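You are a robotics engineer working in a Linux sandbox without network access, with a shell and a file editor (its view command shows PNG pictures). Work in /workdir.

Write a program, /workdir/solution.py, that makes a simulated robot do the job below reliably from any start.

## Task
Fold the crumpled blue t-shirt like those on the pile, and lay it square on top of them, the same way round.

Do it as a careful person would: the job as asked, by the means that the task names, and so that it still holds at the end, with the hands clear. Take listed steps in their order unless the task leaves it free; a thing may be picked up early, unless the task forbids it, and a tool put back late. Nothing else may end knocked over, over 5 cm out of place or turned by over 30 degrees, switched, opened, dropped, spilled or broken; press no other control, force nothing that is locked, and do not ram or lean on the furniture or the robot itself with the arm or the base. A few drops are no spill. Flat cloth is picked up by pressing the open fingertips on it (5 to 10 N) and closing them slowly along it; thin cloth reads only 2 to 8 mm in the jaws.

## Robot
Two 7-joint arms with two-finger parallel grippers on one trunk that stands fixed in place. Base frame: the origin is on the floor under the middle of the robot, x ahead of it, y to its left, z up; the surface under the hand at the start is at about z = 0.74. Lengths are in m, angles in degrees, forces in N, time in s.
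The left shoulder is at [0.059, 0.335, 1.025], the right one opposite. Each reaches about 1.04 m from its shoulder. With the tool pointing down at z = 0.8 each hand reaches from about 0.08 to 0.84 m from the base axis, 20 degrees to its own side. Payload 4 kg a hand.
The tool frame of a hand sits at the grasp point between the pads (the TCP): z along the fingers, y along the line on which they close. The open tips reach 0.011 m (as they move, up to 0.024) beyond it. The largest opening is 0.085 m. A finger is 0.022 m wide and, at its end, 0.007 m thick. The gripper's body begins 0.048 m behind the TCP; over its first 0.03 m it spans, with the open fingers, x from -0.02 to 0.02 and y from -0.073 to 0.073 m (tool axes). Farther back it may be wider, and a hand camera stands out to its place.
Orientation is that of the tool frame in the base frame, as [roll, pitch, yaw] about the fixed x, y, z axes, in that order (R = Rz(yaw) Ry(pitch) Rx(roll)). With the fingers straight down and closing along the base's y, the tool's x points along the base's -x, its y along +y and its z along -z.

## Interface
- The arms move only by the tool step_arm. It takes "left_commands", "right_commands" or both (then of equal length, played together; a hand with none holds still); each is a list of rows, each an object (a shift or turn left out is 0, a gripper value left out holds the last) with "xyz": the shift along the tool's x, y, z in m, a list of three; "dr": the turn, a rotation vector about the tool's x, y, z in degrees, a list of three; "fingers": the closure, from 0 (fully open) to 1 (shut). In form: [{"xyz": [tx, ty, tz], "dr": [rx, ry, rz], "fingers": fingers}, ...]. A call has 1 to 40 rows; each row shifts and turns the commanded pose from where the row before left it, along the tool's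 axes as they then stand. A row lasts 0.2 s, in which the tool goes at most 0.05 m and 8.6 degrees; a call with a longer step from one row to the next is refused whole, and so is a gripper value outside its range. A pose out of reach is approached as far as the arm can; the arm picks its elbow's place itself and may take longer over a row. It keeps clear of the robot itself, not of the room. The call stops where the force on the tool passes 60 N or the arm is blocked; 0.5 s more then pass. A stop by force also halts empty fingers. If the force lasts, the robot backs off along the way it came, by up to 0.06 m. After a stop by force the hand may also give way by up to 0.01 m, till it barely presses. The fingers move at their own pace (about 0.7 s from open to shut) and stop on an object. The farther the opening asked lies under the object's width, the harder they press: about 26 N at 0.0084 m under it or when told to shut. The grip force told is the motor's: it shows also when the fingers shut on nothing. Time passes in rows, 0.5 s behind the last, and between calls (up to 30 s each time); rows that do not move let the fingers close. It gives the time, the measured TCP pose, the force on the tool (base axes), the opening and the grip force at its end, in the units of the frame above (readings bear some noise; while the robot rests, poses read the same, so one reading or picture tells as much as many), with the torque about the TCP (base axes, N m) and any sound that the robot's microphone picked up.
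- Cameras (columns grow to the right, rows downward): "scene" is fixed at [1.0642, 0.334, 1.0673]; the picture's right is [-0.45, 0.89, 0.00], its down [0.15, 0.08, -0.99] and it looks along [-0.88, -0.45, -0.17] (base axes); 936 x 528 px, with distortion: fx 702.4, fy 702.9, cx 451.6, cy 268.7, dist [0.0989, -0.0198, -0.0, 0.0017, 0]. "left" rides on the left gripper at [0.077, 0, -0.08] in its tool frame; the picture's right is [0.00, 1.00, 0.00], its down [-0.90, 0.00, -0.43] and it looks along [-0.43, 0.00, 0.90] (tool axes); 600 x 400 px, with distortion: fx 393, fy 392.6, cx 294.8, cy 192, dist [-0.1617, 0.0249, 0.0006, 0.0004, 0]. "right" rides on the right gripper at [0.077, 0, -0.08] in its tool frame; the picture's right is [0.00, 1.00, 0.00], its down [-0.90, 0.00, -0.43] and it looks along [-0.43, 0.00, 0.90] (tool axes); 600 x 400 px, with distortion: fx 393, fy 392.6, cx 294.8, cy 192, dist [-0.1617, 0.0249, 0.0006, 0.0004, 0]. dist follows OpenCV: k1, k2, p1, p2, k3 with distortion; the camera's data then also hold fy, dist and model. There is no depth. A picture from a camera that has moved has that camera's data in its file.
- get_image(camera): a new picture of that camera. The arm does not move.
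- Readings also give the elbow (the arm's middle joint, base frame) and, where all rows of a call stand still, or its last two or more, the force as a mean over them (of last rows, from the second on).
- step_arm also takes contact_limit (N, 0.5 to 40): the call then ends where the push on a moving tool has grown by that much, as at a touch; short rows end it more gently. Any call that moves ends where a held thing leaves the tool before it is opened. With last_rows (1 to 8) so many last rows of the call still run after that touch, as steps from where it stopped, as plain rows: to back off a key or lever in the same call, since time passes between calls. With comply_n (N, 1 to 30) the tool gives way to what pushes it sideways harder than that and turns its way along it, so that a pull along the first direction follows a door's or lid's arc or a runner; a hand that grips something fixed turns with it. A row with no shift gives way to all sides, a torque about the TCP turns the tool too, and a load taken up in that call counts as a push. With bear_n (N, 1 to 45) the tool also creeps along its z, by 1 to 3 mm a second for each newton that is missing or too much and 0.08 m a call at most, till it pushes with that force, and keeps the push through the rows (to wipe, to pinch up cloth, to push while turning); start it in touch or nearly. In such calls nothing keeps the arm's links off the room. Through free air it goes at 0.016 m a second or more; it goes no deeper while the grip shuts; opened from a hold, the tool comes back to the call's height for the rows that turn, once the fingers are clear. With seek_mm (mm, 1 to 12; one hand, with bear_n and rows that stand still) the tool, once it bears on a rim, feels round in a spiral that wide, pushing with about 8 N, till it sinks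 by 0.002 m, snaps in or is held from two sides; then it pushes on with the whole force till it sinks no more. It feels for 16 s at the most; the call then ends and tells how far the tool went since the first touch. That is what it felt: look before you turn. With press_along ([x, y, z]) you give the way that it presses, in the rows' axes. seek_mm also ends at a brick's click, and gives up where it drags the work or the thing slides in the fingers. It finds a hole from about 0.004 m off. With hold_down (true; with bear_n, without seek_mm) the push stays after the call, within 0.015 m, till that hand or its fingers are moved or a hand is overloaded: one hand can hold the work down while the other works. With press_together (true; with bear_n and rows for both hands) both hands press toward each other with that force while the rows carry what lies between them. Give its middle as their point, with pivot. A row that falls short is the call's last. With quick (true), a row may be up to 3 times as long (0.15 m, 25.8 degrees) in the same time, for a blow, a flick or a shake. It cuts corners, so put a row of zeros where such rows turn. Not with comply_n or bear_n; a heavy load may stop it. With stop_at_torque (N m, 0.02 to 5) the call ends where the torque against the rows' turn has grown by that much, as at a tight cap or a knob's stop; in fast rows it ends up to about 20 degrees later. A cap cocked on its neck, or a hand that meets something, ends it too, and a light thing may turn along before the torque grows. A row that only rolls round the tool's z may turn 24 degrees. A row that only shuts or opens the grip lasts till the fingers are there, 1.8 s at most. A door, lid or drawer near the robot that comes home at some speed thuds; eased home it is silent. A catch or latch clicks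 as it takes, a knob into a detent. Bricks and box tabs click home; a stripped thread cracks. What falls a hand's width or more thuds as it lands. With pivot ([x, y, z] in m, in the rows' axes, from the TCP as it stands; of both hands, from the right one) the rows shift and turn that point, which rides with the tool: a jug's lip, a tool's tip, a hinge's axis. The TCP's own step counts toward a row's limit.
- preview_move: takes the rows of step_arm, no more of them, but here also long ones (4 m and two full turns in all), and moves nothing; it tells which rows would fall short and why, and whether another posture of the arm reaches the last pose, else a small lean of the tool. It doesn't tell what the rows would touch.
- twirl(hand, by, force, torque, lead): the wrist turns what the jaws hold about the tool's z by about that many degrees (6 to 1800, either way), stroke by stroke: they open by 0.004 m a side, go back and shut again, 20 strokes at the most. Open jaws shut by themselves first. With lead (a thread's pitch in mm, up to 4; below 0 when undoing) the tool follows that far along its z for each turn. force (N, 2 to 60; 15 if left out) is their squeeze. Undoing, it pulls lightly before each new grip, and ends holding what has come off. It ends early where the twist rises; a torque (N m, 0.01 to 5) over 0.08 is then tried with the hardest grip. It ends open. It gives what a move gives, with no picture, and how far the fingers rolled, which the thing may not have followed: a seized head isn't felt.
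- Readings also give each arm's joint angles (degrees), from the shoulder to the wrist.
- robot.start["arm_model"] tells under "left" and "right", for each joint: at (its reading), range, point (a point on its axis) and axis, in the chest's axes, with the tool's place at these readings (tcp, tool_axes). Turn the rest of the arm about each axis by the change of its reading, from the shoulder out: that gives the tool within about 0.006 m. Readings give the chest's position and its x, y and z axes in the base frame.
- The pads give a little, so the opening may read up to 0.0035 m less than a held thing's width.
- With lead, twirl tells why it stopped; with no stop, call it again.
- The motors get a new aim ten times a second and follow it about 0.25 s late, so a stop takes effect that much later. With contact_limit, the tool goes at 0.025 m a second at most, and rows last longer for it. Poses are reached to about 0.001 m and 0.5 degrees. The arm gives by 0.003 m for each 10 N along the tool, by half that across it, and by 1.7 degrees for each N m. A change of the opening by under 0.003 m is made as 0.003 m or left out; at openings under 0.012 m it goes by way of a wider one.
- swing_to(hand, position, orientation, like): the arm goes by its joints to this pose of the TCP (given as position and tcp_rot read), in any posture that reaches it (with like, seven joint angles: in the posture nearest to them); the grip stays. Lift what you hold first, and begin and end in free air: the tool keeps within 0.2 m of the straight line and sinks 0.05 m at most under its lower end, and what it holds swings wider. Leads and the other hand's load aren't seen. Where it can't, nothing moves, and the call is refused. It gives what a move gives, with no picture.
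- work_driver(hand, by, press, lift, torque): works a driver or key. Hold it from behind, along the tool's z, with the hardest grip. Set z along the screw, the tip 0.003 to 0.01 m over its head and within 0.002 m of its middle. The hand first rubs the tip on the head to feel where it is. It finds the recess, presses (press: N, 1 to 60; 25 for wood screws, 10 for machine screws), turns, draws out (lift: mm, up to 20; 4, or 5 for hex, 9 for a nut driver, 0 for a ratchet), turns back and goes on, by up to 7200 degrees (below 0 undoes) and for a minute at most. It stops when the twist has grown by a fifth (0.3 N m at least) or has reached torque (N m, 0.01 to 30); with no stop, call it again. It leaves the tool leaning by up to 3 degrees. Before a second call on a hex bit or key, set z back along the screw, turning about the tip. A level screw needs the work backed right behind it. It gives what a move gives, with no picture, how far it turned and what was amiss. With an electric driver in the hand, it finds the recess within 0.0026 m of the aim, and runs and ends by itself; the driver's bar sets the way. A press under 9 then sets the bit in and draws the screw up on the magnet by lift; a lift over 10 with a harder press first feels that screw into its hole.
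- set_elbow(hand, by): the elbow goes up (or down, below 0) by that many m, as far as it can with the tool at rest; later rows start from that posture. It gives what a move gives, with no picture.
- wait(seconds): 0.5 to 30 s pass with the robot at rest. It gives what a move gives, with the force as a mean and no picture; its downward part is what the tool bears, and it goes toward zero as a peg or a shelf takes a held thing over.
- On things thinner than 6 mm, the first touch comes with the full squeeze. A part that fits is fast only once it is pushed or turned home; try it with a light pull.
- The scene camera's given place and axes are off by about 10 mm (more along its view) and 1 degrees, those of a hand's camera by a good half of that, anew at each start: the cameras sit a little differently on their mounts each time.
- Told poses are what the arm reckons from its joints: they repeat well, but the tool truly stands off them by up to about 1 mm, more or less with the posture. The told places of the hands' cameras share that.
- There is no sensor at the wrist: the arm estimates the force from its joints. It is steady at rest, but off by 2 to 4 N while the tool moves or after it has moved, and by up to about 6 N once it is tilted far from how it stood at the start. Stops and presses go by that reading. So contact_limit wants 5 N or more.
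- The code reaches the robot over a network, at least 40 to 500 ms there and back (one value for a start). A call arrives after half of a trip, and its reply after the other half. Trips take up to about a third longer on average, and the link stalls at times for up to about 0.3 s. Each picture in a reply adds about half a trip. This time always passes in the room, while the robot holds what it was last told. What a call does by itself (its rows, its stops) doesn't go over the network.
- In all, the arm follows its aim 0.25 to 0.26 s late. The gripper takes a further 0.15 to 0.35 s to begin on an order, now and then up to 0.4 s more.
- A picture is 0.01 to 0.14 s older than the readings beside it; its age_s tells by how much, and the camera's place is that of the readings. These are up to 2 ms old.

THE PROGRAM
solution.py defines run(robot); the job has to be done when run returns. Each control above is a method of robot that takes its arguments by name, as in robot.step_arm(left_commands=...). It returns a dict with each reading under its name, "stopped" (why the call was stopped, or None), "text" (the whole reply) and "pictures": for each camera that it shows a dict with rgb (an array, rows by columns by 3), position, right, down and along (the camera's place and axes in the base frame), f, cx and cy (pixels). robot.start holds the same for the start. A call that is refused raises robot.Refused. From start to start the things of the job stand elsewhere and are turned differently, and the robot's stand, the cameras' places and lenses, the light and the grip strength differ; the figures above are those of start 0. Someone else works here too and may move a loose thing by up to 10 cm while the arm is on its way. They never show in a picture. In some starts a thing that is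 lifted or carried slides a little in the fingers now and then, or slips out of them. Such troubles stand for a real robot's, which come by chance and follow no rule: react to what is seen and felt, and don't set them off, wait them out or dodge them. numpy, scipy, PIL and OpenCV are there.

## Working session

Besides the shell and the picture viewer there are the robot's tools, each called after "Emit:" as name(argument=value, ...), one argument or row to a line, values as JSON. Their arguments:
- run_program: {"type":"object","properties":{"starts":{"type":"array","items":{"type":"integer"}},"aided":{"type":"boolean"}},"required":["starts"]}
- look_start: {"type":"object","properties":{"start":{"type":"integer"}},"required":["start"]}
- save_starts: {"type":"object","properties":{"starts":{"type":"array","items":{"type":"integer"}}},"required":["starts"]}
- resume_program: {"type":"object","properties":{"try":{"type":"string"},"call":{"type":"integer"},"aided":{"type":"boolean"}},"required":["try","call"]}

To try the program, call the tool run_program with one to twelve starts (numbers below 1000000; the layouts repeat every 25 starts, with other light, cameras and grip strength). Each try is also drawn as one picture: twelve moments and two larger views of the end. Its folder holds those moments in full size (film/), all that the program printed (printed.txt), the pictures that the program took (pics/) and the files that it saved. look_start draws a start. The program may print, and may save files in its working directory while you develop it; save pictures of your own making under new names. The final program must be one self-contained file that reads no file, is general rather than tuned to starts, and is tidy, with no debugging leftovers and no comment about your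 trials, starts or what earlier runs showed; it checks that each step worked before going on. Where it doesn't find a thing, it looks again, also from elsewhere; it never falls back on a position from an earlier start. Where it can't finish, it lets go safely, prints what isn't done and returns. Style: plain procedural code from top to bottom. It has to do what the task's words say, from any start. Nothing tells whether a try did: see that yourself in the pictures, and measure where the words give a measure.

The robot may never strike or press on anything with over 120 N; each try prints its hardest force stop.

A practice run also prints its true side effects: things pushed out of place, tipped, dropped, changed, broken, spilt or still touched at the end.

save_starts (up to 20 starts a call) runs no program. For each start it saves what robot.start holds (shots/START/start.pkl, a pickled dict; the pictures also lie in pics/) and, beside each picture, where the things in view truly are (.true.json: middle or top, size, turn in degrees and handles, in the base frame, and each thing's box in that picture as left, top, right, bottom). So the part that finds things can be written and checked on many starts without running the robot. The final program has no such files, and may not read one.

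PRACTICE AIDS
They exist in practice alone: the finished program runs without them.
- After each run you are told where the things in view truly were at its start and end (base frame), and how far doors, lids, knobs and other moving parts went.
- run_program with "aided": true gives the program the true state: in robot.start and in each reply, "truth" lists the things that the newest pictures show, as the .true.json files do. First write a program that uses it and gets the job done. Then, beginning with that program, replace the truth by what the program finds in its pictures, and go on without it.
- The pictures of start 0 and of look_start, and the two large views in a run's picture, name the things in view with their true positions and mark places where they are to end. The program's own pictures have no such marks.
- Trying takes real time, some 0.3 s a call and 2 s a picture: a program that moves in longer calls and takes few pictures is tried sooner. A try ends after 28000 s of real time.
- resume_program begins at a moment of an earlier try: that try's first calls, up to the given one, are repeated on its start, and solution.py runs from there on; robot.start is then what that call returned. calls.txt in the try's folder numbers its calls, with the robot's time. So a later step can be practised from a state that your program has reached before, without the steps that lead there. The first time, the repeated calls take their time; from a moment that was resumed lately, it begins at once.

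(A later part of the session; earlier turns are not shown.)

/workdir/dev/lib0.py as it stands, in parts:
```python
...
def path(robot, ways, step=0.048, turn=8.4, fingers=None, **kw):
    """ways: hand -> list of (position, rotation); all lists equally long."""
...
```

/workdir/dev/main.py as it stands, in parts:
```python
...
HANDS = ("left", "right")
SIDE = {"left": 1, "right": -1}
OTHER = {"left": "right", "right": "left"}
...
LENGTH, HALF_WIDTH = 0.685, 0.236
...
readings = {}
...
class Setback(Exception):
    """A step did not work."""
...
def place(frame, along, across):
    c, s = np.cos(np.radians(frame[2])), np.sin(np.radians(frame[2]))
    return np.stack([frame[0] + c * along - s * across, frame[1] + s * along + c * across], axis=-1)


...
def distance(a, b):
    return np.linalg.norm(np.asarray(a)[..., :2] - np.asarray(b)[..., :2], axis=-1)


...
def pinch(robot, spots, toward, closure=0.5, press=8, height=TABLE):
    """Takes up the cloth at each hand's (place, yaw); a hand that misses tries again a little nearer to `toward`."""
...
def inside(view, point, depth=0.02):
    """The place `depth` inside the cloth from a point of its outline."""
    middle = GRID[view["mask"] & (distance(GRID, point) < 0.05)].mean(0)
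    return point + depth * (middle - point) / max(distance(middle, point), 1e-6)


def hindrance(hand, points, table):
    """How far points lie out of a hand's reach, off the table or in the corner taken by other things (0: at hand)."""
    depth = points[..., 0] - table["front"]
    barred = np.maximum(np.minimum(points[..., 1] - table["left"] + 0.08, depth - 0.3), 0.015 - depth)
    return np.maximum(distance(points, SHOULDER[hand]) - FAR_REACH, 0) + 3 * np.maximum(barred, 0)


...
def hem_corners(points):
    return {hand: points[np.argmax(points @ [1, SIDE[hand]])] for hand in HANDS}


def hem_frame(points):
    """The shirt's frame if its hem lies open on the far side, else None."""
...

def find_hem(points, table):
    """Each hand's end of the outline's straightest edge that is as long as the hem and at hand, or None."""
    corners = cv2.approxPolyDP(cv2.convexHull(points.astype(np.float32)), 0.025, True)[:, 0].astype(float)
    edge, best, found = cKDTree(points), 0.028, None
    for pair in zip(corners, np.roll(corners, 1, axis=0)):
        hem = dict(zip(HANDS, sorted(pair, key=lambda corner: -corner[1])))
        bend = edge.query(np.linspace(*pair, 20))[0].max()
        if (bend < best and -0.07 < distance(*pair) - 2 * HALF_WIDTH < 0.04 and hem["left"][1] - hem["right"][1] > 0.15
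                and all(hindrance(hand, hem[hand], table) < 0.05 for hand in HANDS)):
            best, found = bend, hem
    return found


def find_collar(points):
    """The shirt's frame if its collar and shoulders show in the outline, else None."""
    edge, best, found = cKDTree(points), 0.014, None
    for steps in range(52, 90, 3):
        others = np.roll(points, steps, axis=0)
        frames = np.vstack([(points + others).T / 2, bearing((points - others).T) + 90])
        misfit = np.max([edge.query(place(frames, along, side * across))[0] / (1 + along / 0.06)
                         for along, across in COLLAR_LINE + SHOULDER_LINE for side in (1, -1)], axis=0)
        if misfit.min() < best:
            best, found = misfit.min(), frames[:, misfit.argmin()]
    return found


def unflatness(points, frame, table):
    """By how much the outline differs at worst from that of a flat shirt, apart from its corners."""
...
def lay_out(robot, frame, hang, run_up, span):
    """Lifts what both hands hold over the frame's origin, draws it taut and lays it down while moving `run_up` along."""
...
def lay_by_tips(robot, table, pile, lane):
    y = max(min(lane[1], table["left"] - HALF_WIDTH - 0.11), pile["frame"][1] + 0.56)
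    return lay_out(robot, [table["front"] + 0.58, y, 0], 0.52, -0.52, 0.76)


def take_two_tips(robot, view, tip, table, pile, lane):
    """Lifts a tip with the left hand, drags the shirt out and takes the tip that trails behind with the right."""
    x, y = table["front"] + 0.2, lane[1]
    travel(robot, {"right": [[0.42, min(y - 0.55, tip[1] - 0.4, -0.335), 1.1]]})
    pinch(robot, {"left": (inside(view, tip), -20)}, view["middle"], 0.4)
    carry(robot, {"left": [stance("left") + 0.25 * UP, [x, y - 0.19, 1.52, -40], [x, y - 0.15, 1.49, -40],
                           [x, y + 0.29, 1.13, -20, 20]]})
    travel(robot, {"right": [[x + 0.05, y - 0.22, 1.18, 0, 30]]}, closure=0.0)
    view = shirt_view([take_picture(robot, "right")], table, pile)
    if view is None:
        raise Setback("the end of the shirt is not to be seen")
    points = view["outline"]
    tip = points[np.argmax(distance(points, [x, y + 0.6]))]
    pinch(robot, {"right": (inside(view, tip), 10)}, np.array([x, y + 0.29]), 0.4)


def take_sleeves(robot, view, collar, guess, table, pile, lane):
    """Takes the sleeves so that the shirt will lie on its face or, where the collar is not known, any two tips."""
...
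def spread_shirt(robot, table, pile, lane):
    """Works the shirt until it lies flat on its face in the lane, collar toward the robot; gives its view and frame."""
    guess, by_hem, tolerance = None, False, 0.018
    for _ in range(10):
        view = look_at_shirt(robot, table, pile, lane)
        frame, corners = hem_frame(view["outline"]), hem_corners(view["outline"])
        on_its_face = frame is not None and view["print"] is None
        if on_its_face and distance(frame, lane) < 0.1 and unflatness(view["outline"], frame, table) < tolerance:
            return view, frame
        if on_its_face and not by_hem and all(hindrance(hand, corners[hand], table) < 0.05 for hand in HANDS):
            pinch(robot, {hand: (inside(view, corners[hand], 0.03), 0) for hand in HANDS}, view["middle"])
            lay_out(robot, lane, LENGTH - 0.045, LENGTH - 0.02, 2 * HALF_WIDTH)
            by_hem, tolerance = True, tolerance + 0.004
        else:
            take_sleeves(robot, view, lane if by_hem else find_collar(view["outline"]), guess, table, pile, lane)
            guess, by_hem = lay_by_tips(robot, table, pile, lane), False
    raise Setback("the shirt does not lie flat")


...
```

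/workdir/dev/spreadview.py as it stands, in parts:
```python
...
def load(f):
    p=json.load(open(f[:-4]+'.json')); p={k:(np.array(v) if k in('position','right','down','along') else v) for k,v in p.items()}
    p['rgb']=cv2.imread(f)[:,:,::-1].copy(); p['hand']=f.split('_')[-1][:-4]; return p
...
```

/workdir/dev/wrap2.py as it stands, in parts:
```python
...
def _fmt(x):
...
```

View /workdir/dev/m.png

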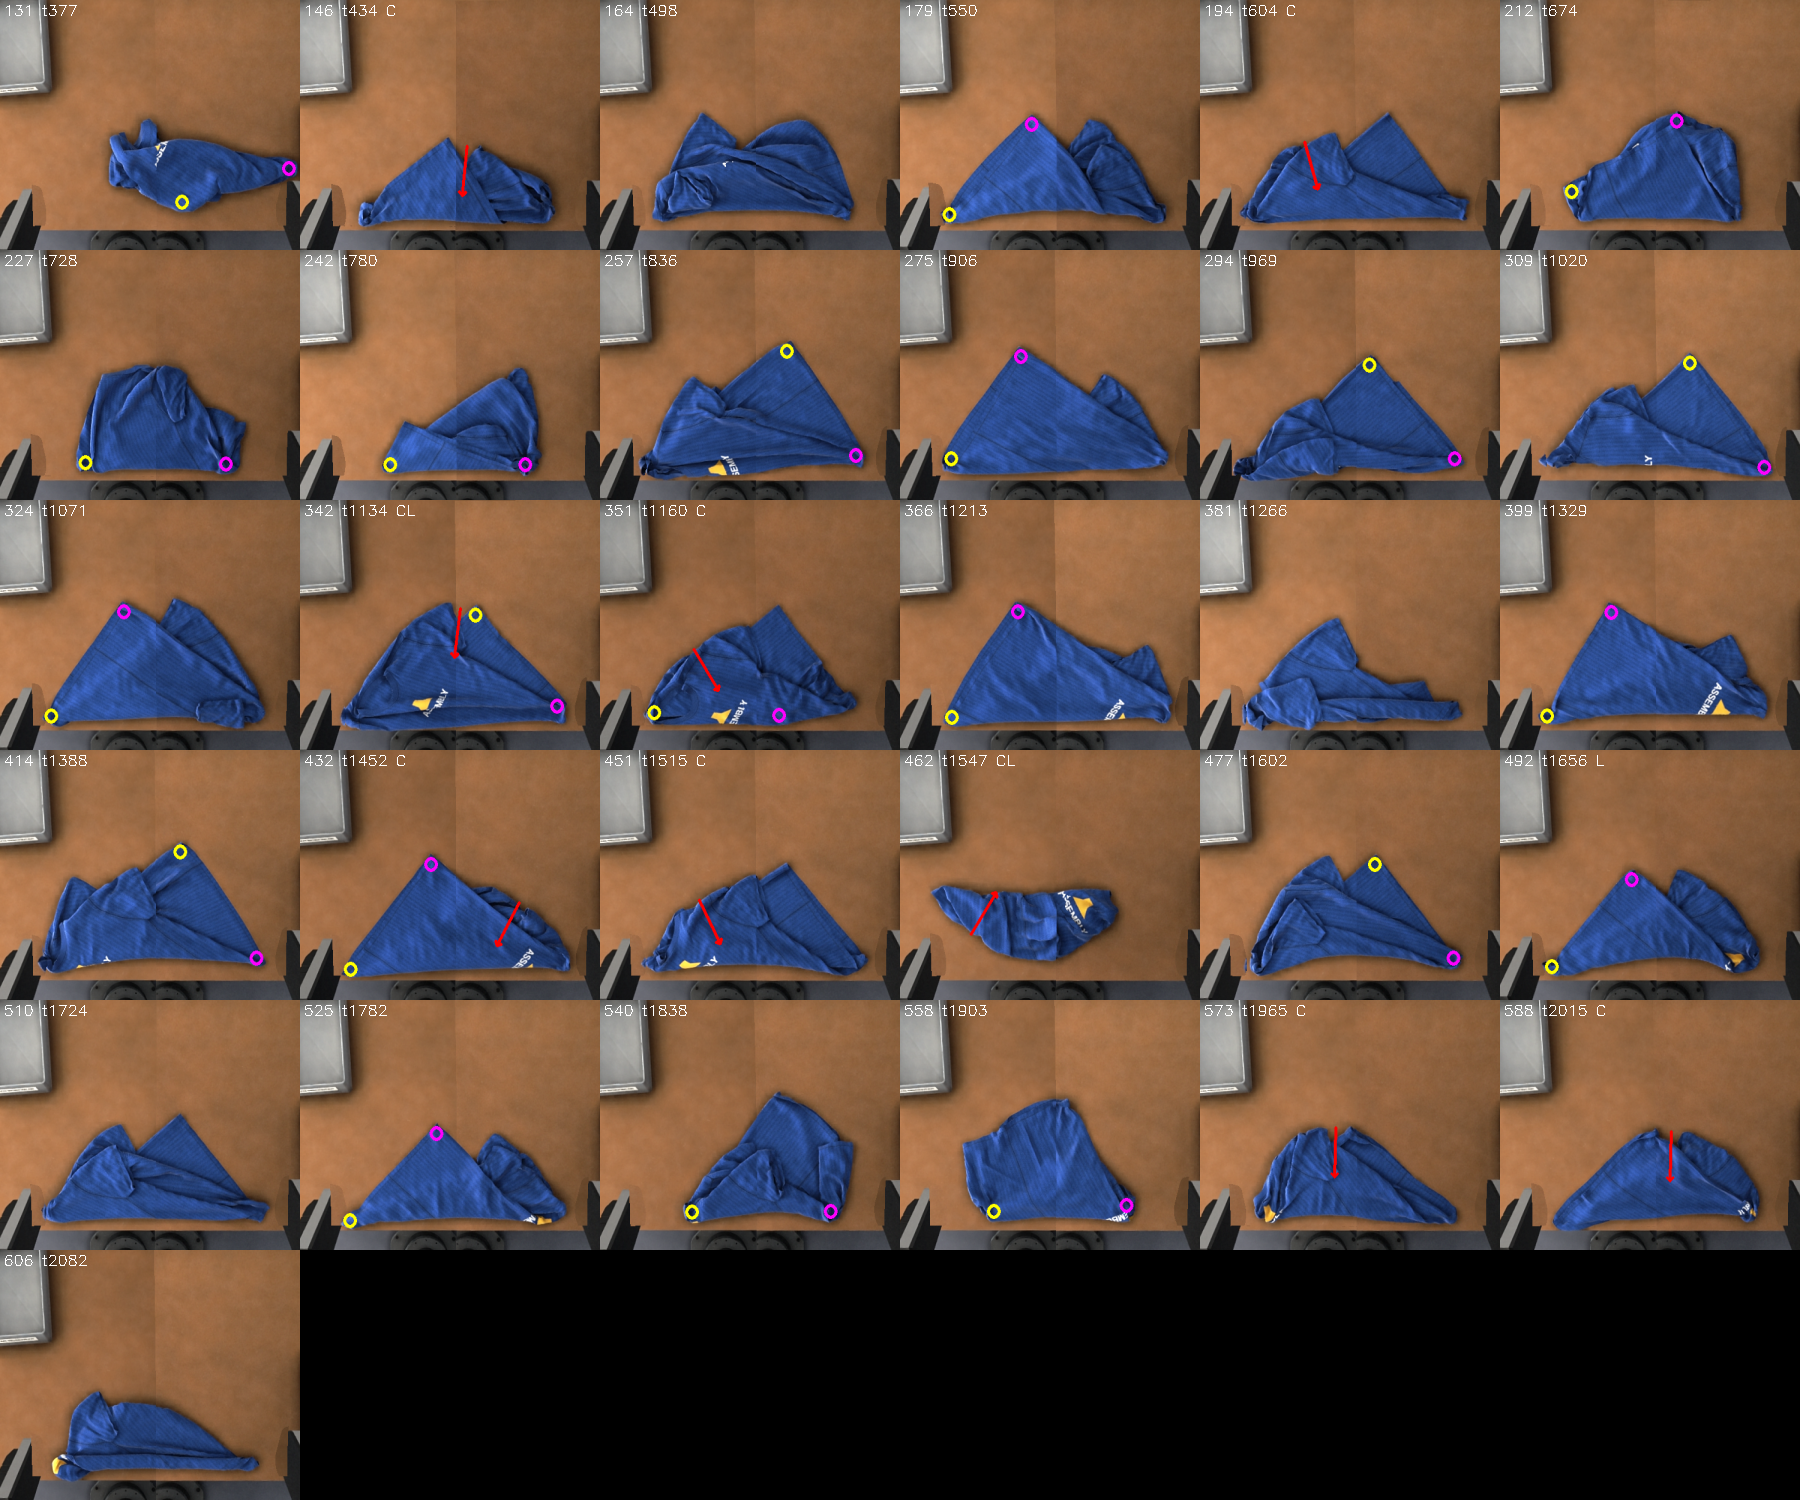

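```bash
cd /workdir; cat dev/mk.sh; cat dev/wrap2.py; echo ----; cat dev/var.py; echo ----; cat dev/var_forced.py; echo ----; cat dev/mock2.py | head -80
```

```text
#!/bin/bash
cd /workdir; cat dev/main.py dev/wrap2.py dev/var.py > solution.py


# ---- dev wrapper ----
import sys as _sys, os as _os, time as _time, traceback as _tb, pickle as _pk
_D = {"n": 0, "truth": []}
def _start():
    return int(_os.getcwd().split("start")[-1].split("_")[0])
def _fmt(x):
    if isinstance(x, dict):
        return "{" + ", ".join("%s: %s" % (k, _fmt(v)) for k, v in x.items() if k not in ("mask", "outline")) + "}"
    if isinstance(x, np.ndarray):
        return str(np.round(x, 3).tolist())
    if isinstance(x, (tuple, list)):
        return "(" + ", ".join(_fmt(v) for v in x) + ")"
    if isinstance(x, (float, np.floating)):
        return "%.3f" % x
    return str(x)
class _Proxy:
    def __init__(s, robot):
        s.r = robot; s.start = robot.start; s.Refused = robot.Refused
    def __getattr__(s, name):
        f = getattr(s.r, name)
        def g(**kw):
            t0 = _time.time(); s0 = readings.get("t", 0)
            try:
                r = f(**kw)
            except s.Refused as e:
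                print("   REFUSED", name, e); raise
            _D["n"] += 1
            if name == "get_image":
                for t in r.get("truth", []):
                    if t["name"] == "works t-shirt": _D["shirt"] = t
                _D["truth"] = r.get("truth", [])
                return r
            hands = [h for h in HANDS if h + "_commands" in kw or kw.get("hand") == h]
            txt = [l[:150] for l in r["text"].split("\n") if l and not l.startswith(("t:", "left_", "right_", "chest", "left joints", "right joints"))]
            print("   #%d %s t=%.1f dt=%.1f real=%.0f" % (_D["n"], name[:5], r["t"], r["t"] - s0, _time.time() - t0), " ".join("%s p%s%s F%s w%.4f q%s" % (h[0], np.round(_st(r, h)[:3], 3).tolist(), np.round(_st(r, h)[3:]).astype(int).tolist(), [int(a) for a in r[h + "_force"]], r[h + "_gripper_width"], [int(a) for a in r[h + "_joint angles"]]) for h in hands), txt or "")
            fr = _sys._getframe(1); names = []
            while fr: names.append(fr.f_code.co_name); fr = fr.f_back
            return r
        return g
def _st(r, h):
    old = dict(readings); readings.update(r); x = stance(h); readings.clear(); readings.update(old); return x
_w0 = widths
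def widths(points, frame, stations):
    if _sys._getframe(1).f_code.co_name in ("fold_sides", "find_fold"):
        st = stations if len(stations) > 3 else np.r_[0.07, 0.13, 0.2, 0.27, stations[0]]
        print("  edges", _fmt(np.array([[side_edge(points, frame, h, t) for t in st] for h in HANDS])), "len", _fmt(np.array([ends(points, frame, a)[1] for a in (-0.09, 0, 0.09)])))
    return _w0(points, frame, stations)
def _trace(name, enter):
    f = globals()[name]
    def g(*a, **k):
        if enter: print(">", name, "t=%.0f" % readings.get("t", 0), "call", _D["n"], *[_fmt(x) for x in a[1:] if isinstance(x, (str, float)) or name == "pinch"])
        r = f(*a, **k)
        if r is not None or not enter: print("<", name, _fmt(r))
        return r
    globals()[name] = g
for _n in "survey slide_pile take_two_tips lay_out fold_sleeve fold_hem_corner fold_in_half lay_on_pile let_go pinch take_off check_on_pile".split():
    if _n in globals(): _trace(_n, True)
for _n in "pile_outline logo_height hem_frame find_collar unflatness find_fold shift_for_lane shift_for_reach choose_lane".split():
    if _n in globals(): _trace(_n, False)
def _save(image, tag):
    cv2.imwrite("o_%03d_%s.png" % (_D["n"], tag), np.clip(image[:, :, ::-1], 0, 255).astype(np.uint8))
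def _caller():
    f = _sys._getframe(2)
    while f.f_code.co_name in ("g", "look_at_shirt", "shirt_view", "_sv", "_pv", "_rect"): f = f.f_back
    return f.f_code.co_name
_fp0 = find_print
def find_print(image, mask):
    r = _fp0(image, mask)
    if _sys._getframe(1).f_code.co_name == "check_on_pile" and r is not None:
        pile = _sys._getframe(1).f_locals["pile"]; P = outline(mask)
        print("  verdict logo", _fmt(np.subtract(measure(pile["frame"], r), pile["logo"])), "turn %.1f" % (r[2] - pile["frame"][2]), "beyond %.3f" % beyond(pile, P).max(),
              *[_fmt(np.array([side_edge(P, pile["frame"], h, a) for a in np.linspace(-0.16, 0.12, 8)])) for h in HANDS])
    return r
_pv0, _rect0 = plan_view, rectified
def _pv(pictures, z):
    im = _pv0(pictures, z); _save(im, _caller())
    t = _D.get("shirt", {})
    print("  view", _D["n"], _caller(), t.get("own_corners"), t.get("neck"), t.get("lies_open"), t.get("top_z"))
    return im
def _rect(picture, z):
    r = _rect0(picture, z)
    c = _sys._getframe(1).f_code.co_name
    if c in ("check_on_pile", "fold_sleeve", "pile_outline"):
        _save(r[0], c)
        if c in ("check_on_pile", "pile_outline"):
            print("  truth", [(t["name"][:6], t["centre"], t.get("yaw"), t.get("size"), t.get("corners"), t.get("top_z"), t.get("neck")) for t in _D["truth"] if "shirt" in t["name"]])
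    return r
plan_view, rectified = _pv, _rect
_run = run
def run(robot):
    out = _sys.stdout
    _sys.stdout = open("log.txt", "w", buffering=1)
    try:
        _variant(_start())
        print("tune", TUNE if "TUNE" in globals() else None)
        _run(_Proxy(robot))
        print("mounts", _fmt({h: m * 1000 for h, m in mounts.items()}))
    except Exception as e:
        _tb.print_exc(file=_sys.stdout)
        out.write("EXC %r\n" % (e,))
    _sys.stdout = out
----
def _variant(n):
    global PATIENCE
    PATIENCE = 700
----
def _variant(n):
    global PATIENCE, check_on_pile, fold_in_half, carry
    PATIENCE = 600
    kind = n // 25 % 4
    state = {"done": False}
    c0, f0, k0 = check_on_pile, fold_in_half, carry
    def once():
        first = not state["done"]; state["done"] = True
        if first: print("FORCED", kind)
        return first
    if kind == 0:
        def check_on_pile(robot, pile):
            try:
                c0(robot, pile)
            except Setback:
                state["done"] = True; raise
            if once(): raise Setback("forced")
    if kind == 1:
        def fold_in_half(*a):
            if once(): raise Setback("forced")
            f0(*a)
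    if kind >= 2:
        def carry(robot, ways, step=0.046):
            k0(robot, ways, step)
            f = _sys._getframe(1)
            hem = f.f_code.co_name == "lay_out" and f.f_locals["run_up"] > 0
            pile = f.f_code.co_name == "lay_on_pile" and "frame" in f.f_locals
            if (hem if kind == 2 else pile) and once():
                play(robot, {"left": [(*pose("left"), 0.5)] * 4})
                raise Setback("forced slip")
----
"""Kinematic stand-in with a crude renderer; the shirt's shape follows the program's stage."""
import sys, os, json, runpy, numpy as np, cv2
sys.path.insert(0,'/workdir/dev')
from mock import Mock
from scipy.spatial.transform import Rotation as Rot
HALF=np.array([(0,0.022),(0.075,0),(0.095,0.018),(0.198,0.063),(0.28,0.11),(0.29,0.16),(0.237,0.273),(0.236,0.685)])
FLAT=np.vstack([HALF,HALF[::-1]*[-1,1]])[:,::-1]
def sym(h): h=np.array(h); return np.vstack([h,h[::-1]*[1,-1]])
def put(fr,p):
    c,s=np.cos(np.radians(fr[2])),np.sin(np.radians(fr[2])); p=np.array(p,float)
    return np.column_stack([fr[0]+c*p[:,0]-s*p[:,1],fr[1]+s*p[:,0]+c*p[:,1]])
class M(Mock):
    def __init__(s,i):
        super().__init__(i)
        T=s.start['truth']; s.pile=np.array(max((t for t in T if t['name'].startswith('folded')),key=lambda t:t['centre'][2])['centre'][:2]); s.p0=s.pile.copy()
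        s.xf=s.pile[0]-0.239; sh=[t for t in T if t['name']=='works t-shirt'][0]; c=np.array(sh['centre'][:2]); tip=np.array(sh['own_corners'][3][:2])
        a=np.arctan2(*(tip-c)[::-1]); s.shirt=np.array([tip]+[c+0.13*np.array([np.cos(a+k),np.sin(a+k)]) for k in np.linspace(0.3,6,12)])
        s.noise=cv2.GaussianBlur(np.random.RandomState(0).randn(900,1600).astype('f'),(0,0),2.5)*0.15
        for h in('left','right'): s.start['pictures'][h]=s.render(h)
    def render(s,h):
        pic=dict(s.start['pictures'][h]); p,R,_,_=s.arm[h].fk(s.q[h])
        pic['position']=p+R@[0.077,0,-0.08]; pic['right']=R@[0,1,0]; pic['down']=R@[-0.9028,0,-0.43]; pic['along']=R@[-0.43,0,0.9028]
        uv=np.dstack(np.meshgrid(np.arange(600.),np.arange(400.))).reshape(-1,1,2)
        n=cv2.undistortPoints(uv,np.array([[pic['f'],0,pic['cx']],[0,pic['fy'],pic['cy']],[0,0,1]]),np.array(pic['dist'])).reshape(400,600,2)
        ray=n[...,:1]*pic['right']+n[...,1:]*pic['down']+pic['along']
        def hit(z): return pic['position'][:2]+ray[...,:2]*((z-pic['position'][2])/np.minimum(ray[...,2:],-1e-3))
        def cell(q): return ((q+[0.2,1.5])/0.002)
        tex=np.zeros((900,1600,3),'f')+(80,80,90)
        a,b=cell(np.array([s.xf,s.p0[1]-0.41])).astype(int),cell(np.array([s.xf+0.765,s.p0[1]+1.29])).astype(int)
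        tex[a[0]:b[0],a[1]:b[1]]=(150,100,65); tex*=1+s.noise[...,None]
        a=cell(np.array([s.xf+0.42,s.p0[1]+0.99])).astype(int); tex[a[0]:b[0],a[1]:b[1]]=130
        if s.shirt is not None: cv2.fillPoly(tex,[cell(s.shirt)[:,::-1].round().astype(np.int32)],(35,65,140))
        q=cell(hit(0.742)).astype('f'); im=cv2.remap(tex,q[...,1],q[...,0],cv2.INTER_LINEAR)
        for z in(0.745,0.76,0.78,0.799):
            d=hit(z)-s.pile; im[(abs(d[...,0])<0.177)&(abs(d[...,1])<0.138)]=(35,65,140)
        im[(abs(d[...,0]+0.009)<0.025)&(abs(d[...,1])<0.025)]=(230,200,70)
        im[(abs(d[...,0]+0.065)<0.008)&(abs(d[...,1])<0.08)]=(220,220,230)
        pic['rgb']=np.clip(im,0,255).astype(np.uint8); return pic
    def get_image(s,camera):
        if camera=='scene': return {}
        return {'pictures':{camera:s.render(camera)},'truth':s.start['truth']}
    def step_arm(s,**kw):
        r=super().step_arm(**kw)
        f=sys._getframe(1); st={}
        while f: st.setdefault(f.f_code.co_name,f.f_locals); f=f.f_back
        if 'slide_pile' in st:
            L=st['slide_pile']
            if 'stops' in L and 'refind_pile' not in st: s.pile=np.array([s.pile[0],L['y']+L['push']])
        elif 'lay_by_tips' in st and 'lay_out' in st: s.shirt=put([s.xf,st['lay_out']['frame'][1],0],sym([(0.05,0.37),(0.13,0.3),(0.13,0.24),(0.545,0.236)]))
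        elif 'lay_out' in st: s.shirt=put(st['lay_out']['frame'],FLAT)
        elif 'take_two_tips' in st and 'carry' in st: L=st['take_two_tips']; s.shirt=put([L['x'],L['y'],0],[(0,-0.15),(0.1,0),(0.1,0.2),(-0.1,0.2),(-0.08,0)])
        elif 'fold_sleeve' in st: s.shirt=put(st['fold_sleeve']['frame'],sym([(0.02,0),(0,0.075),(0.04,0.15),(0.4,0.143),(0.64,0.235),(0.685,0.13)]))
        elif 'fold_hem_corner' in st: s.shirt=put(st['fold_hem_corner']['frame'],sym([(0.02,0),(0,0.075),(0.04,0.148),(0.685,0.122)]))
        elif 'fold_in_half' in st: s.shirt=put(st['fold_in_half']['frame'],sym([(0.02,0),(0,0.075),(0.04,0.148),(0.365,0.137)]))
        elif 'lay_on_pile' in st: s.shirt=None
        elif 'take_off' in st or 'let_go' in st:
            c=(st.get('take_off') or st.get('let_go'))['lane'][:2]+[0.25,0]
            if 'take_off' in st or s.shirt is None: s.shirt=np.array([c+0.16*np.array([np.cos(k),1.2*np.sin(k)]) for k in np.linspace(0,6,12)])
        return r
if __name__=='__main__':
    for a in sys.argv[1:]:
        d=f'/tmp/mock/x_start{a}'; os.makedirs(d,exist_ok=True); os.chdir(d); os.system('rm -f o_*')
        m=M(int(a)); runpy.run_path('/workdir/solution.py')['run'](m)
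        print(a,'t=%.0f'%m.t,'xf %.2f'%m.xf,m.p0,flush=True); os.system("grep  'SHORT\\|Error\\|^< shift\\|^< choose\\|^Setback\\|^The\\|REFUSED' log.txt | sed 's/ t=.*\\[.\\(left\\|right\\) SHORT/ \\1 SHORT/' | cut -c1-170 | head -12")
```

```bash
cd /workdir; python3 - <<'EOF'
s=open('dev/main.py').read()
old=s[s.index('def find_hem('):s.index('def find_collar(')]
new='''def find_hem(points, table):
    """Each hand's end of the straightest slanting edge of the outline that is as long as the hem, or None."""
    corners = cv2.approxPolyDP(cv2.convexHull(points.astype(np.float32)), 0.025, True)[:, 0].astype(float)
    edge, best, found = cKDTree(points), 0.028, None
    for pair in zip(corners, np.roll(corners, 1, axis=0)):
        hem = dict(zip(HANDS, sorted(pair, key=lambda corner: -corner[1])))
        at_hand = all(hindrance(hand, hem[hand], table) < 0.05 for hand in HANDS)
        fits = -0.08 < distance(*pair) - 2 * HALF_WIDTH < 0.04 and np.abs(pair[0] - pair[1]).min() > 0.15
        bend = edge.query(np.linspace(*pair, 20))[0].max()
        if at_hand and fits and bend < best:
            best, found = bend, hem
    return found


'''
s=s.replace(old,new)
s=s.replace('''def take_two_tips(''','''def lay_by_hem(robot, view, corners, lane):
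    pinch(robot, {hand: (inside(view, corners[hand], 0.03), 0) for hand in HANDS}, view["middle"])
    lay_out(robot, lane, LENGTH - 0.045, LENGTH - 0.02, 2 * HALF_WIDTH)


def take_two_tips(''')
old=s[s.index('    for _ in range(10):\n        view = look_at_shirt'):s.index('    raise Setback("the shirt does not lie flat")')]
new='''    for attempt in range(10):
        view = look_at_shirt(robot, table, pile, lane)
        frame, corners = hem_frame(view["outline"]), hem_corners(view["outline"])
        on_its_face = frame is not None and view["print"] is None
        if on_its_face and distance(frame, lane) < 0.1 and unflatness(view["outline"], frame, table) < tolerance:
            return view, frame
        if on_its_face and not by_hem and all(hindrance(hand, corners[hand], table) < 0.05 for hand in HANDS):
            lay_by_hem(robot, view, corners, lane)
            by_hem, tolerance = True, tolerance + 0.004
            continue
        collar, hem = lane if by_hem else find_collar(view["outline"]), find_hem(view["outline"], table)
        if collar is None and hem and attempt > 1:
            lay_by_hem(robot, view, hem, lane)
            view, collar = look_at_shirt(robot, table, pile, lane), lane
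        take_sleeves(robot, view, collar, guess, table, pile, lane)
        guess, by_hem = lay_by_tips(robot, table, pile, lane), False
'''
s=s.replace(old,new)
open('dev/main.py','w').write(s)
open('dev/var_hem.py','w').write('''
HEM_FROM = 1
class _Stop(Exception): pass
def _variant(n):
    global fold_and_stack, look_at_shirt, find_hem
    l0, h0 = look_at_shirt, find_hem
    def look_at_shirt(robot, *a):
        v = l0(robot, *a)
        if readings["t"] > 560: raise _Stop("time")
        return v
    def find_hem(*a):
        r = h0(*a); print("< find_hem", _fmt(r)); return r
    state = {"induced": False}
    def fold_and_stack(robot, table, pile, lane):
        global HEM_FROM
        if not state["induced"]:
            view, frame = spread_shirt(robot, table, pile, lane)
            state["induced"] = True; print("The first spread at", readings["t"])
            HEM_FROM = -1
            hem_hand = HANDS[n % 2]; c = hem_corners(view["outline"])[hem_hand]
            pinch(robot, {hem_hand: (inside(view, c, 0.03), 0), OTHER[hem_hand]: (place(frame, 0.06, -SIDE[hem_hand] * 0.05), 0)}, view["middle"])
            lay_by_tips(robot, table, pile, lane)
        view, frame = spread_shirt(robot, table, pile, lane)
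        print("The second spread at", readings["t"])
        raise _Stop("done")
''')
EOF
diff dev/main.py dev/main_035.py; (sed 's/attempt > 1/attempt > HEM_FROM/' dev/main.py; cat dev/wrap2.py dev/var_hem.py) > solution.py; timeout 500 python3 dev/mock2.py 15 14 2>&1 | tail -12 | cut -c1-200; tail -3 /tmp/mock/x_start15/log.txt | cut -c1-200; ls dev/sv_*
```

```text
576,589d575
< def find_hem(points, table):
<     """Each hand's end of the straightest slanting edge of the outline that is as long as the hem, or None."""
<     corners = cv2.approxPolyDP(cv2.convexHull(points.astype(np.float32)), 0.025, True)[:, 0].astype(float)
<     edge, best, found = cKDTree(points), 0.028, None
<     for pair in zip(corners, np.roll(corners, 1, axis=0)):
<         hem = dict(zip(HANDS, sorted(pair, key=lambda corner: -corner[1])))
<         at_hand = all(hindrance(hand, hem[hand], table) < 0.05 for hand in HANDS)
<         fits = -0.08 < distance(*pair) - 2 * HALF_WIDTH < 0.04 and np.abs(pair[0] - pair[1]).min() > 0.15
<         bend = edge.query(np.linspace(*pair, 20))[0].max()
<         if at_hand and fits and bend < best:
<             best, found = bend, hem
<     return found
< 
< 
715,719d700
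< def lay_by_hem(robot, view, corners, lane):
<     pinch(robot, {hand: (inside(view, corners[hand], 0.03), 0) for hand in HANDS}, view["middle"])
<     lay_out(robot, lane, LENGTH - 0.045, LENGTH - 0.02, 2 * HALF_WIDTH)
< 
< 
751c732
<     for attempt in range(10):
---
>     for _ in range(10):
758c739,740
<             lay_by_hem(robot, view, corners, lane)
---
>             pinch(robot, {hand: (inside(view, corners[hand], 0.03), 0) for hand in HANDS}, view["middle"])
>             lay_out(robot, lane, LENGTH - 0.045, LENGTH - 0.02, 2 * HALF_WIDTH)
760,766c742,744
<             continue
<         collar, hem = lane if by_hem else find_collar(view["outline"]), find_hem(view["outline"], table)
<         if collar is None and hem and attempt > 1:
<             lay_by_hem(robot, view, hem, lane)
<             view, collar = look_at_shirt(robot, table, pile, lane), lane
<         take_sleeves(robot, view, collar, guess, table, pile, lane)
<         guess, by_hem = lay_by_tips(robot, table, pile, lane), False
---
>         else:
>             take_sleeves(robot, view, lane if by_hem else find_collar(view["outline"]), guess, table, pile, lane)
>             guess, by_hem = lay_by_tips(robot, table, pile, lane), False
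< shift_for_lane 0.000
< choose_lane ([0.32, -0.03, 0.0], 0.060)
The first spread at 82.30000000000001
The second spread at 126.7
EXC _Stop('done')
14 t=140 xf 0.25 [ 0.489 -0.09 ]
< choose_lane ([0.23, 0.48, -16.0], 0.057)
< choose_lane ([0.25, 0.2, -4.0], 0.012)
< shift_for_lane -0.250
< choose_lane ([0.25, 0.2, -4.0], 0.012)
The first spread at 95.5
The second spread at 139.89999999999998
  File "/workdir/solution.py", line 1075, in fold_and_stack
    raise _Stop("done")
<run_path>._Stop: done
dev/sv_2002.pkl
dev/sv_2005.pkl
dev/sv_2006.pkl
dev/sv_2013.pkl
dev/sv_2015.pkl
dev/sv_2018.pkl
```

```bash
cd /workdir; cat > dev/svall.py <<'EOF'
import sys,cv2,numpy as np,pickle
sys.path.insert(0,'dev'); import main as M
ims=[]
px=lambda p:(int((1.25-p[1])/.002),int((1.2-p[0])/.002))
for n in sys.argv[1:]:
    D=pickle.load(open('dev/sv_%s.pkl'%n,'rb')); table,pile,lane=D['table'],D['pile'],D['lane']
    for o in D['out']:
        if o['kind']!='look': continue
        v=o['view']; w=np.ptp(v['outline'][:,1])
        if M.hem_frame(v['outline']) is not None or w<0.5 or o['call']<60: continue
        im=np.clip(o['im'][:,:,::-1]*1.3,0,255).astype(np.uint8).copy()
        col=M.find_collar(v['outline']); hm=M.find_hem(v['outline'],table)
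        if col is not None: cv2.arrowedLine(im,px(col),px(M.place(col,0.15,0)),(0,0,255),3)
        if hm: cv2.circle(im,px(M.inside(v,hm['left'],0.03)),9,(0,255,255),3); cv2.circle(im,px(M.inside(v,hm['right'],0.03)),9,(255,0,255),3)
        c=px([0,lane[1]])[0]; r1=px([table['front']-0.06,0])[1]
        im=cv2.resize(im[r1-400:r1,c-260:c+240],(250,200),interpolation=cv2.INTER_AREA)
        cv2.putText(im,'%s %d t%.0f'%(n,o['call'],o['t']),(3,15),0,0.45,(255,255,255),1); ims.append(im)
while len(ims)%7: ims.append(np.zeros_like(ims[0]))
cv2.imwrite('dev/m.png',np.vstack([np.hstack(ims[i:i+7]) for i in range(0,len(ims),7)]))
EOF
sleep 20; python3 dev/svall.py $(ls dev/sv_*.pkl | grep -o '20[0-9]*' | grep -v 2015)
```

```text
(no output)
```

View /workdir/dev/m.png

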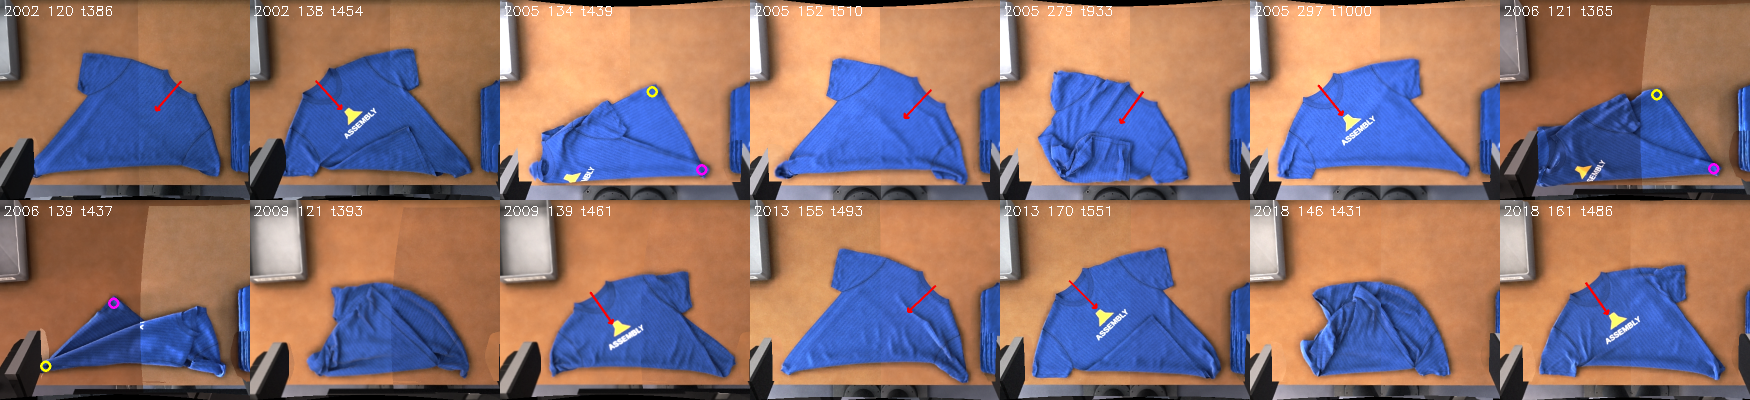

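```bash
cd /workdir; python3 - <<'EOF'
s=open('dev/main.py').read()
old=s[s.index('        collar, hem = lane if by_hem'):s.index('        guess, by_hem = lay_by_tips')]
new='''        hem = find_hem(view["outline"], table)
        if hem and attempt > 1 and not by_hem:
            lay_by_hem(robot, view, hem, lane)
            view, by_hem = look_at_shirt(robot, table, pile, lane), True
        take_sleeves(robot, view, lane if by_hem else find_collar(view["outline"]), guess, table, pile, lane)
'''
s=s.replace(old,new)
open('dev/main.py','w').write(s)
EOF
sed -n 748,772p dev/main.py; (sed 's/attempt > 1/attempt > HEM_FROM/' dev/main.py; cat dev/wrap2.py dev/var_hem.py) > solution.py; timeout 500 python3 dev/mock2.py 15 2>&1 | tail -4 | cut -c1-200
```

```text
def spread_shirt(robot, table, pile, lane):
    """Works the shirt until it lies flat on its face in the lane, collar toward the robot; gives its view and frame."""
    guess, by_hem, tolerance = None, False, 0.018
    for attempt in range(10):
        view = look_at_shirt(robot, table, pile, lane)
        frame, corners = hem_frame(view["outline"]), hem_corners(view["outline"])
        on_its_face = frame is not None and view["print"] is None
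        if on_its_face and distance(frame, lane) < 0.1 and unflatness(view["outline"], frame, table) < tolerance:
            return view, frame
        if on_its_face and not by_hem and all(hindrance(hand, corners[hand], table) < 0.05 for hand in HANDS):
            lay_by_hem(robot, view, corners, lane)
            by_hem, tolerance = True, tolerance + 0.004
            continue
        hem = find_hem(view["outline"], table)
        if hem and attempt > 1 and not by_hem:
            lay_by_hem(robot, view, hem, lane)
            view, by_hem = look_at_shirt(robot, table, pile, lane), True
        take_sleeves(robot, view, lane if by_hem else find_collar(view["outline"]), guess, table, pile, lane)
        guess, by_hem = lay_by_tips(robot, table, pile, lane), False
    raise Setback("the shirt does not lie flat")


# Folding

def fold_sleeve(robot, hand, view, frame, pile):
< shift_for_lane 0.000
< choose_lane ([0.32, -0.03, 0.0], 0.060)
The first spread at 82.30000000000001
The second spread at 126.7
```

Emit:
run_program(
  starts=[3015,3016,3019,3014,3012,3020,3000,3003,3005,3007,3009,3022],
  aided=true,
)

```text
start 3015: the program ran to its end; ended at 298 s after 89 calls; force stops 0; side effects: none; picture: runs/036_start3015/film.png
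truly, at the start (base frame, m): works t-shirt middle [0.572, -0.294, 0.77], its own corners (two of the hem, then the upper outer ends) [[0.508, -0.336, 0.742], [0.585, -0.404, 0.741], [0.644, -0.24, 0.741], [0.435, -0.4, 0.741]], the middle of its top edge [0.564, -0.261, 0.742], 16% lying open; folded works t-shirt middle [0.589, -0.69, 0.789], turned -90.0 degrees; folded works t-shirt middle [0.6, -0.682, 0.769], turned -89.0 degrees; folded works t-shirt middle [0.596, -0.692, 0.749], turned -91.0 degrees
truly, at the end (base frame, m): works t-shirt middle [0.65, -0.03, 0.745], its own corners (two of the hem, then the upper outer ends) [[0.996, 0.198, 0.742], [1.008, -0.26, 0.752], [0.468, -0.274, 0.754], [0.451, 0.196, 0.745]], the middle of its top edge [0.346, -0.034, 0.742], 92% lying open
EXC _Stop('done')

start 3016: the program ran to its end; ended at 355 s after 96 calls; force stops 0; side effects: wt pile was pushed out of place; picture: runs/036_start3016/film.png
truly, at the start (base frame, m): works t-shirt middle [0.59, 0.13, 0.77], its own corners (two of the hem, then the upper outer ends) [[0.54, 0.072, 0.742], [0.633, 0.029, 0.741], [0.643, 0.203, 0.741], [0.488, -0.01, 0.741]], the middle of its top edge [0.573, 0.161, 0.742], 16% lying open; folded works t-shirt middle [0.589, -0.29, 0.789], turned -90.0 degrees; folded works t-shirt middle [0.6, -0.282, 0.769], turned -89.0 degrees; folded works t-shirt middle [0.596, -0.292, 0.749], turned -91.0 degrees
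truly, at the end (base frame, m): works t-shirt middle [0.64, -0.008, 0.744], its own corners (two of the hem, then the upper outer ends) [[1.002, 0.234, 0.743], [0.983, -0.207, 0.741], [0.465, -0.241, 0.741], [0.443, 0.239, 0.741]], the middle of its top edge [0.337, -0.024, 0.74], 92% lying open
EXC _Stop('done')

start 3019: the program ran to its end; ended at 567 s after 164 calls; force stops 0; side effects: none; picture: runs/036_start3019/film.png
truly, at the start (base frame, m): works t-shirt middle [0.612, -0.14, 0.77], its own corners (two of the hem, then the upper outer ends) [[0.548, -0.182, 0.742], [0.625, -0.25, 0.741], [0.683, -0.086, 0.741], [0.475, -0.247, 0.741]], the middle of its top edge [0.604, -0.106, 0.742], 16% lying open; folded works t-shirt middle [0.589, -0.64, 0.789], turned -90.0 degrees; folded works t-shirt middle [0.6, -0.632, 0.769], turned -89.0 degrees; folded works t-shirt middle [0.596, -0.642, 0.749], turned -91.0 degrees
truly, at the end (base frame, m): works t-shirt middle [0.519, -0.011, 0.745], its own corners (two of the hem, then the upper outer ends) [[0.629, 0.089, 0.741], [0.334, 0.362, 0.733], [0.819, 0.13, 0.762], [0.358, -0.363, 0.749]], the middle of its top edge [0.681, -0.219, 0.742], 67% lying open
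EXC _Stop('time')

start 3014: the program ran to its end; ended at 320 s after 96 calls; force stops 0; side effects: wt pile was pushed out of place; picture: runs/036_start3014/film.png
truly, at the start (base frame, m): works t-shirt middle [0.554, 0.339, 0.77], its own corners (two of the hem, then the upper outer ends) [[0.501, 0.283, 0.742], [0.593, 0.235, 0.741], [0.61, 0.408, 0.741], [0.446, 0.202, 0.741]], the middle of its top edge [0.539, 0.37, 0.742], 16% lying open; folded works t-shirt middle [0.489, -0.09, 0.789], turned -90.0 degrees; folded works t-shirt middle [0.5, -0.082, 0.769], turned -89.0 degrees; folded works t-shirt middle [0.496, -0.092, 0.749], turned -91.0 degrees
truly, at the end (base frame, m): works t-shirt middle [0.58, 0.17, 0.745], its own corners (two of the hem, then the upper outer ends) [[0.952, 0.373, 0.746], [0.918, -0.065, 0.742], [0.369, -0.051, 0.758], [0.402, 0.434, 0.741]], the middle of its top edge [0.28, 0.17, 0.742], 91% lying open
EXC _Stop('done')

start 3012: the program ran to its end; ended at 326 s after 101 calls; force stops 0; side effects: none; picture: runs/036_start3012/film.png
truly, at the start (base frame, m): works t-shirt middle [0.466, -0.155, 0.77], its own corners (two of the hem, then the upper outer ends) [[0.391, -0.174, 0.742], [0.444, -0.263, 0.741], [0.55, -0.126, 0.741], [0.302, -0.213, 0.741]], the middle of its top edge [0.469, -0.12, 0.742], 16% lying open; folded works t-shirt middle [0.439, -0.54, 0.789], turned -90.0 degrees; folded works t-shirt middle [0.45, -0.532, 0.769], turned -89.0 degrees; folded works t-shirt middle [0.446, -0.542, 0.749], turned -91.0 degrees
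truly, at the end (base frame, m): works t-shirt middle [0.569, -0.014, 0.745], its own corners (two of the hem, then the upper outer ends) [[0.928, 0.222, 0.742], [0.915, -0.218, 0.741], [0.397, -0.234, 0.749], [0.349, 0.233, 0.746]], the middle of its top edge [0.268, -0.032, 0.742], 91% lying open
EXC _Stop('done')

start 3020: the program ran to its end; ended at 249 s after 80 calls; force stops 0; side effects: none; picture: runs/036_start3020/film.png
truly, at the start (base frame, m): works t-shirt middle [0.477, -0.332, 0.77], its own corners (two of the hem, then the upper outer ends) [[0.402, -0.344, 0.742], [0.444, -0.438, 0.741], [0.565, -0.312, 0.741], [0.308, -0.373, 0.741]], the middle of its top edge [0.484, -0.299, 0.742], 16% lying open; folded works t-shirt middle [0.439, -0.74, 0.789], turned -90.0 degrees; folded works t-shirt middle [0.45, -0.732, 0.769], turned -89.0 degrees; folded works t-shirt middle [0.446, -0.742, 0.749], turned -91.0 degrees
truly, at the end (base frame, m): works t-shirt middle [0.575, -0.213, 0.745], its own corners (two of the hem, then the upper outer ends) [[0.933, 0.019, 0.742], [0.931, -0.442, 0.742], [0.384, -0.46, 0.743], [0.367, 0.043, 0.775]], the middle of its top edge [0.271, -0.222, 0.742], 90% lying open
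EXC _Stop('done')

start 3000: the program ran to its end; ended at 306 s after 86 calls; force stops 0; side effects: none; picture: runs/036_start3000/film.png
truly, at the start (base frame, m): works t-shirt middle [0.534, -0.022, 0.771], its own corners (two of the hem, then the upper outer ends) [[0.459, -0.029, 0.742], [0.496, -0.126, 0.741], [0.623, -0.007, 0.741], [0.364, -0.054, 0.741]], the middle of its top edge [0.544, 0.011, 0.742], 16% lying open; folded works t-shirt middle [0.539, -0.44, 0.789], turned -90.0 degrees; folded works t-shirt middle [0.55, -0.432, 0.769], turned -89.0 degrees; folded works t-shirt middle [0.546, -0.442, 0.749], turned -91.0 degrees
truly, at the end (base frame, m): works t-shirt middle [0.626, 0.059, 0.745], its own corners (two of the hem, then the upper outer ends) [[0.989, 0.26, 0.749], [0.969, -0.172, 0.742], [0.449, -0.148, 0.75], [0.467, 0.319, 0.741]], the middle of its top edge [0.323, 0.06, 0.742], 91% lying open
EXC _Stop('done')

start 3003: the program ran to its end; ended at 342 s after 92 calls; force stops 0; side effects: none; picture: runs/036_start3003/film.png
truly, at the start (base frame, m): works t-shirt middle [0.512, 0.097, 0.77], its own corners (two of the hem, then the upper outer ends) [[0.437, 0.079, 0.742], [0.489, -0.011, 0.741], [0.597, 0.125, 0.741], [0.348, 0.041, 0.741]], the middle of its top edge [0.515, 0.132, 0.742], 16% lying open; folded works t-shirt middle [0.489, -0.39, 0.789], turned -90.0 degrees; folded works t-shirt middle [0.5, -0.382, 0.769], turned -89.0 degrees; folded works t-shirt middle [0.496, -0.392, 0.749], turned -91.0 degrees
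truly, at the end (base frame, m): works t-shirt middle [0.57, 0.124, 0.745], its own corners (two of the hem, then the upper outer ends) [[0.953, 0.33, 0.742], [0.909, -0.134, 0.742], [0.359, -0.09, 0.741], [0.406, 0.362, 0.757]], the middle of its top edge [0.269, 0.152, 0.742], 91% lying open
EXC _Stop('done')

start 3005: the program ran to its end; ended at 377 s after 107 calls; force stops 0; side effects: none; picture: runs/036_start3005/film.png
truly, at the start (base frame, m): works t-shirt middle [0.607, -0.129, 0.77], its own corners (two of the hem, then the upper outer ends) [[0.539, -0.165, 0.742], [0.61, -0.239, 0.741], [0.683, -0.081, 0.741], [0.461, -0.223, 0.741]], the middle of its top edge [0.603, -0.095, 0.742], 16% lying open; folded works t-shirt middle [0.589, -0.54, 0.789], turned -90.0 degrees; folded works t-shirt middle [0.6, -0.532, 0.769], turned -89.0 degrees; folded works t-shirt middle [0.596, -0.542, 0.749], turned -91.0 degrees
truly, at the end (base frame, m): works t-shirt middle [0.647, 0.0, 0.745], its own corners (two of the hem, then the upper outer ends) [[1.009, 0.229, 0.75], [1.0, -0.235, 0.742], [0.453, -0.229, 0.741], [0.457, 0.24, 0.741]], the middle of its top edge [0.342, 0.013, 0.742], 90% lying open
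EXC _Stop('done')

start 3007: the program ran to its end; ended at 264 s after 77 calls; force stops 0; side effects: none; picture: runs/036_start3007/film.png
truly, at the start (base frame, m): works t-shirt middle [0.629, -0.24, 0.77], its own corners (two of the hem, then the upper outer ends) [[0.559, -0.27, 0.742], [0.624, -0.35, 0.741], [0.708, -0.199, 0.741], [0.476, -0.322, 0.741]], the middle of its top edge [0.627, -0.206, 0.742], 16% lying open; folded works t-shirt middle [0.539, -0.64, 0.789], turned -90.0 degrees; folded works t-shirt middle [0.55, -0.632, 0.769], turned -89.0 degrees; folded works t-shirt middle [0.546, -0.642, 0.749], turned -91.0 degrees
truly, at the end (base frame, m): works t-shirt middle [0.628, -0.048, 0.746], its own corners (two of the hem, then the upper outer ends) [[0.977, 0.161, 0.743], [0.971, -0.234, 0.741], [0.453, -0.273, 0.744], [0.425, 0.177, 0.742]], the middle of its top edge [0.332, -0.049, 0.742], 87% lying open
EXC _Stop('done')

start 3009: the program ran to its end; ended at 587 s after 170 calls; force stops 0; side effects: none; picture: runs/036_start3009/film.png
truly, at the start (base frame, m): works t-shirt middle [0.477, 0.037, 0.77], its own corners (two of the hem, then the upper outer ends) [[0.401, 0.034, 0.742], [0.432, -0.064, 0.741], [0.567, 0.046, 0.741], [0.305, 0.016, 0.741]], the middle of its top edge [0.488, 0.069, 0.742], 16% lying open; folded works t-shirt middle [0.439, -0.44, 0.789], turned -90.0 degrees; folded works t-shirt middle [0.45, -0.432, 0.769], turned -89.0 degrees
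truly, at the end (base frame, m): works t-shirt middle [0.375, 0.262, 0.749], its own corners (two of the hem, then the upper outer ends) [[0.286, -0.14, 0.751], [0.6, 0.061, 0.752], [0.509, 0.497, 0.749], [0.52, 0.285, 0.741]], the middle of its top edge [0.246, 0.507, 0.754], 53% lying open
EXC _Stop('time')

start 3022: the program ran to its end; ended at 296 s after 89 calls; force stops 0; side effects: none; picture: runs/036_start3022/film.png
truly, at the start (base frame, m): works t-shirt middle [0.449, 0.053, 0.77], its own corners (two of the hem, then the upper outer ends) [[0.378, 0.023, 0.742], [0.443, -0.058, 0.741], [0.529, 0.093, 0.741], [0.295, -0.028, 0.741]], the middle of its top edge [0.448, 0.087, 0.742], 16% lying open; folded works t-shirt middle [0.439, -0.44, 0.789], turned -90.0 degrees; folded works t-shirt middle [0.45, -0.432, 0.769], turned -89.0 degrees; folded works t-shirt middle [0.446, -0.442, 0.749], turned -91.0 degrees
truly, at the end (base frame, m): works t-shirt middle [0.535, 0.176, 0.745], its own corners (two of the hem, then the upper outer ends) [[0.933, 0.346, 0.755], [0.865, -0.091, 0.742], [0.302, -0.019, 0.745], [0.411, 0.425, 0.741]], the middle of its top edge [0.237, 0.212, 0.742], 91% lying open
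EXC _Stop('done')
```

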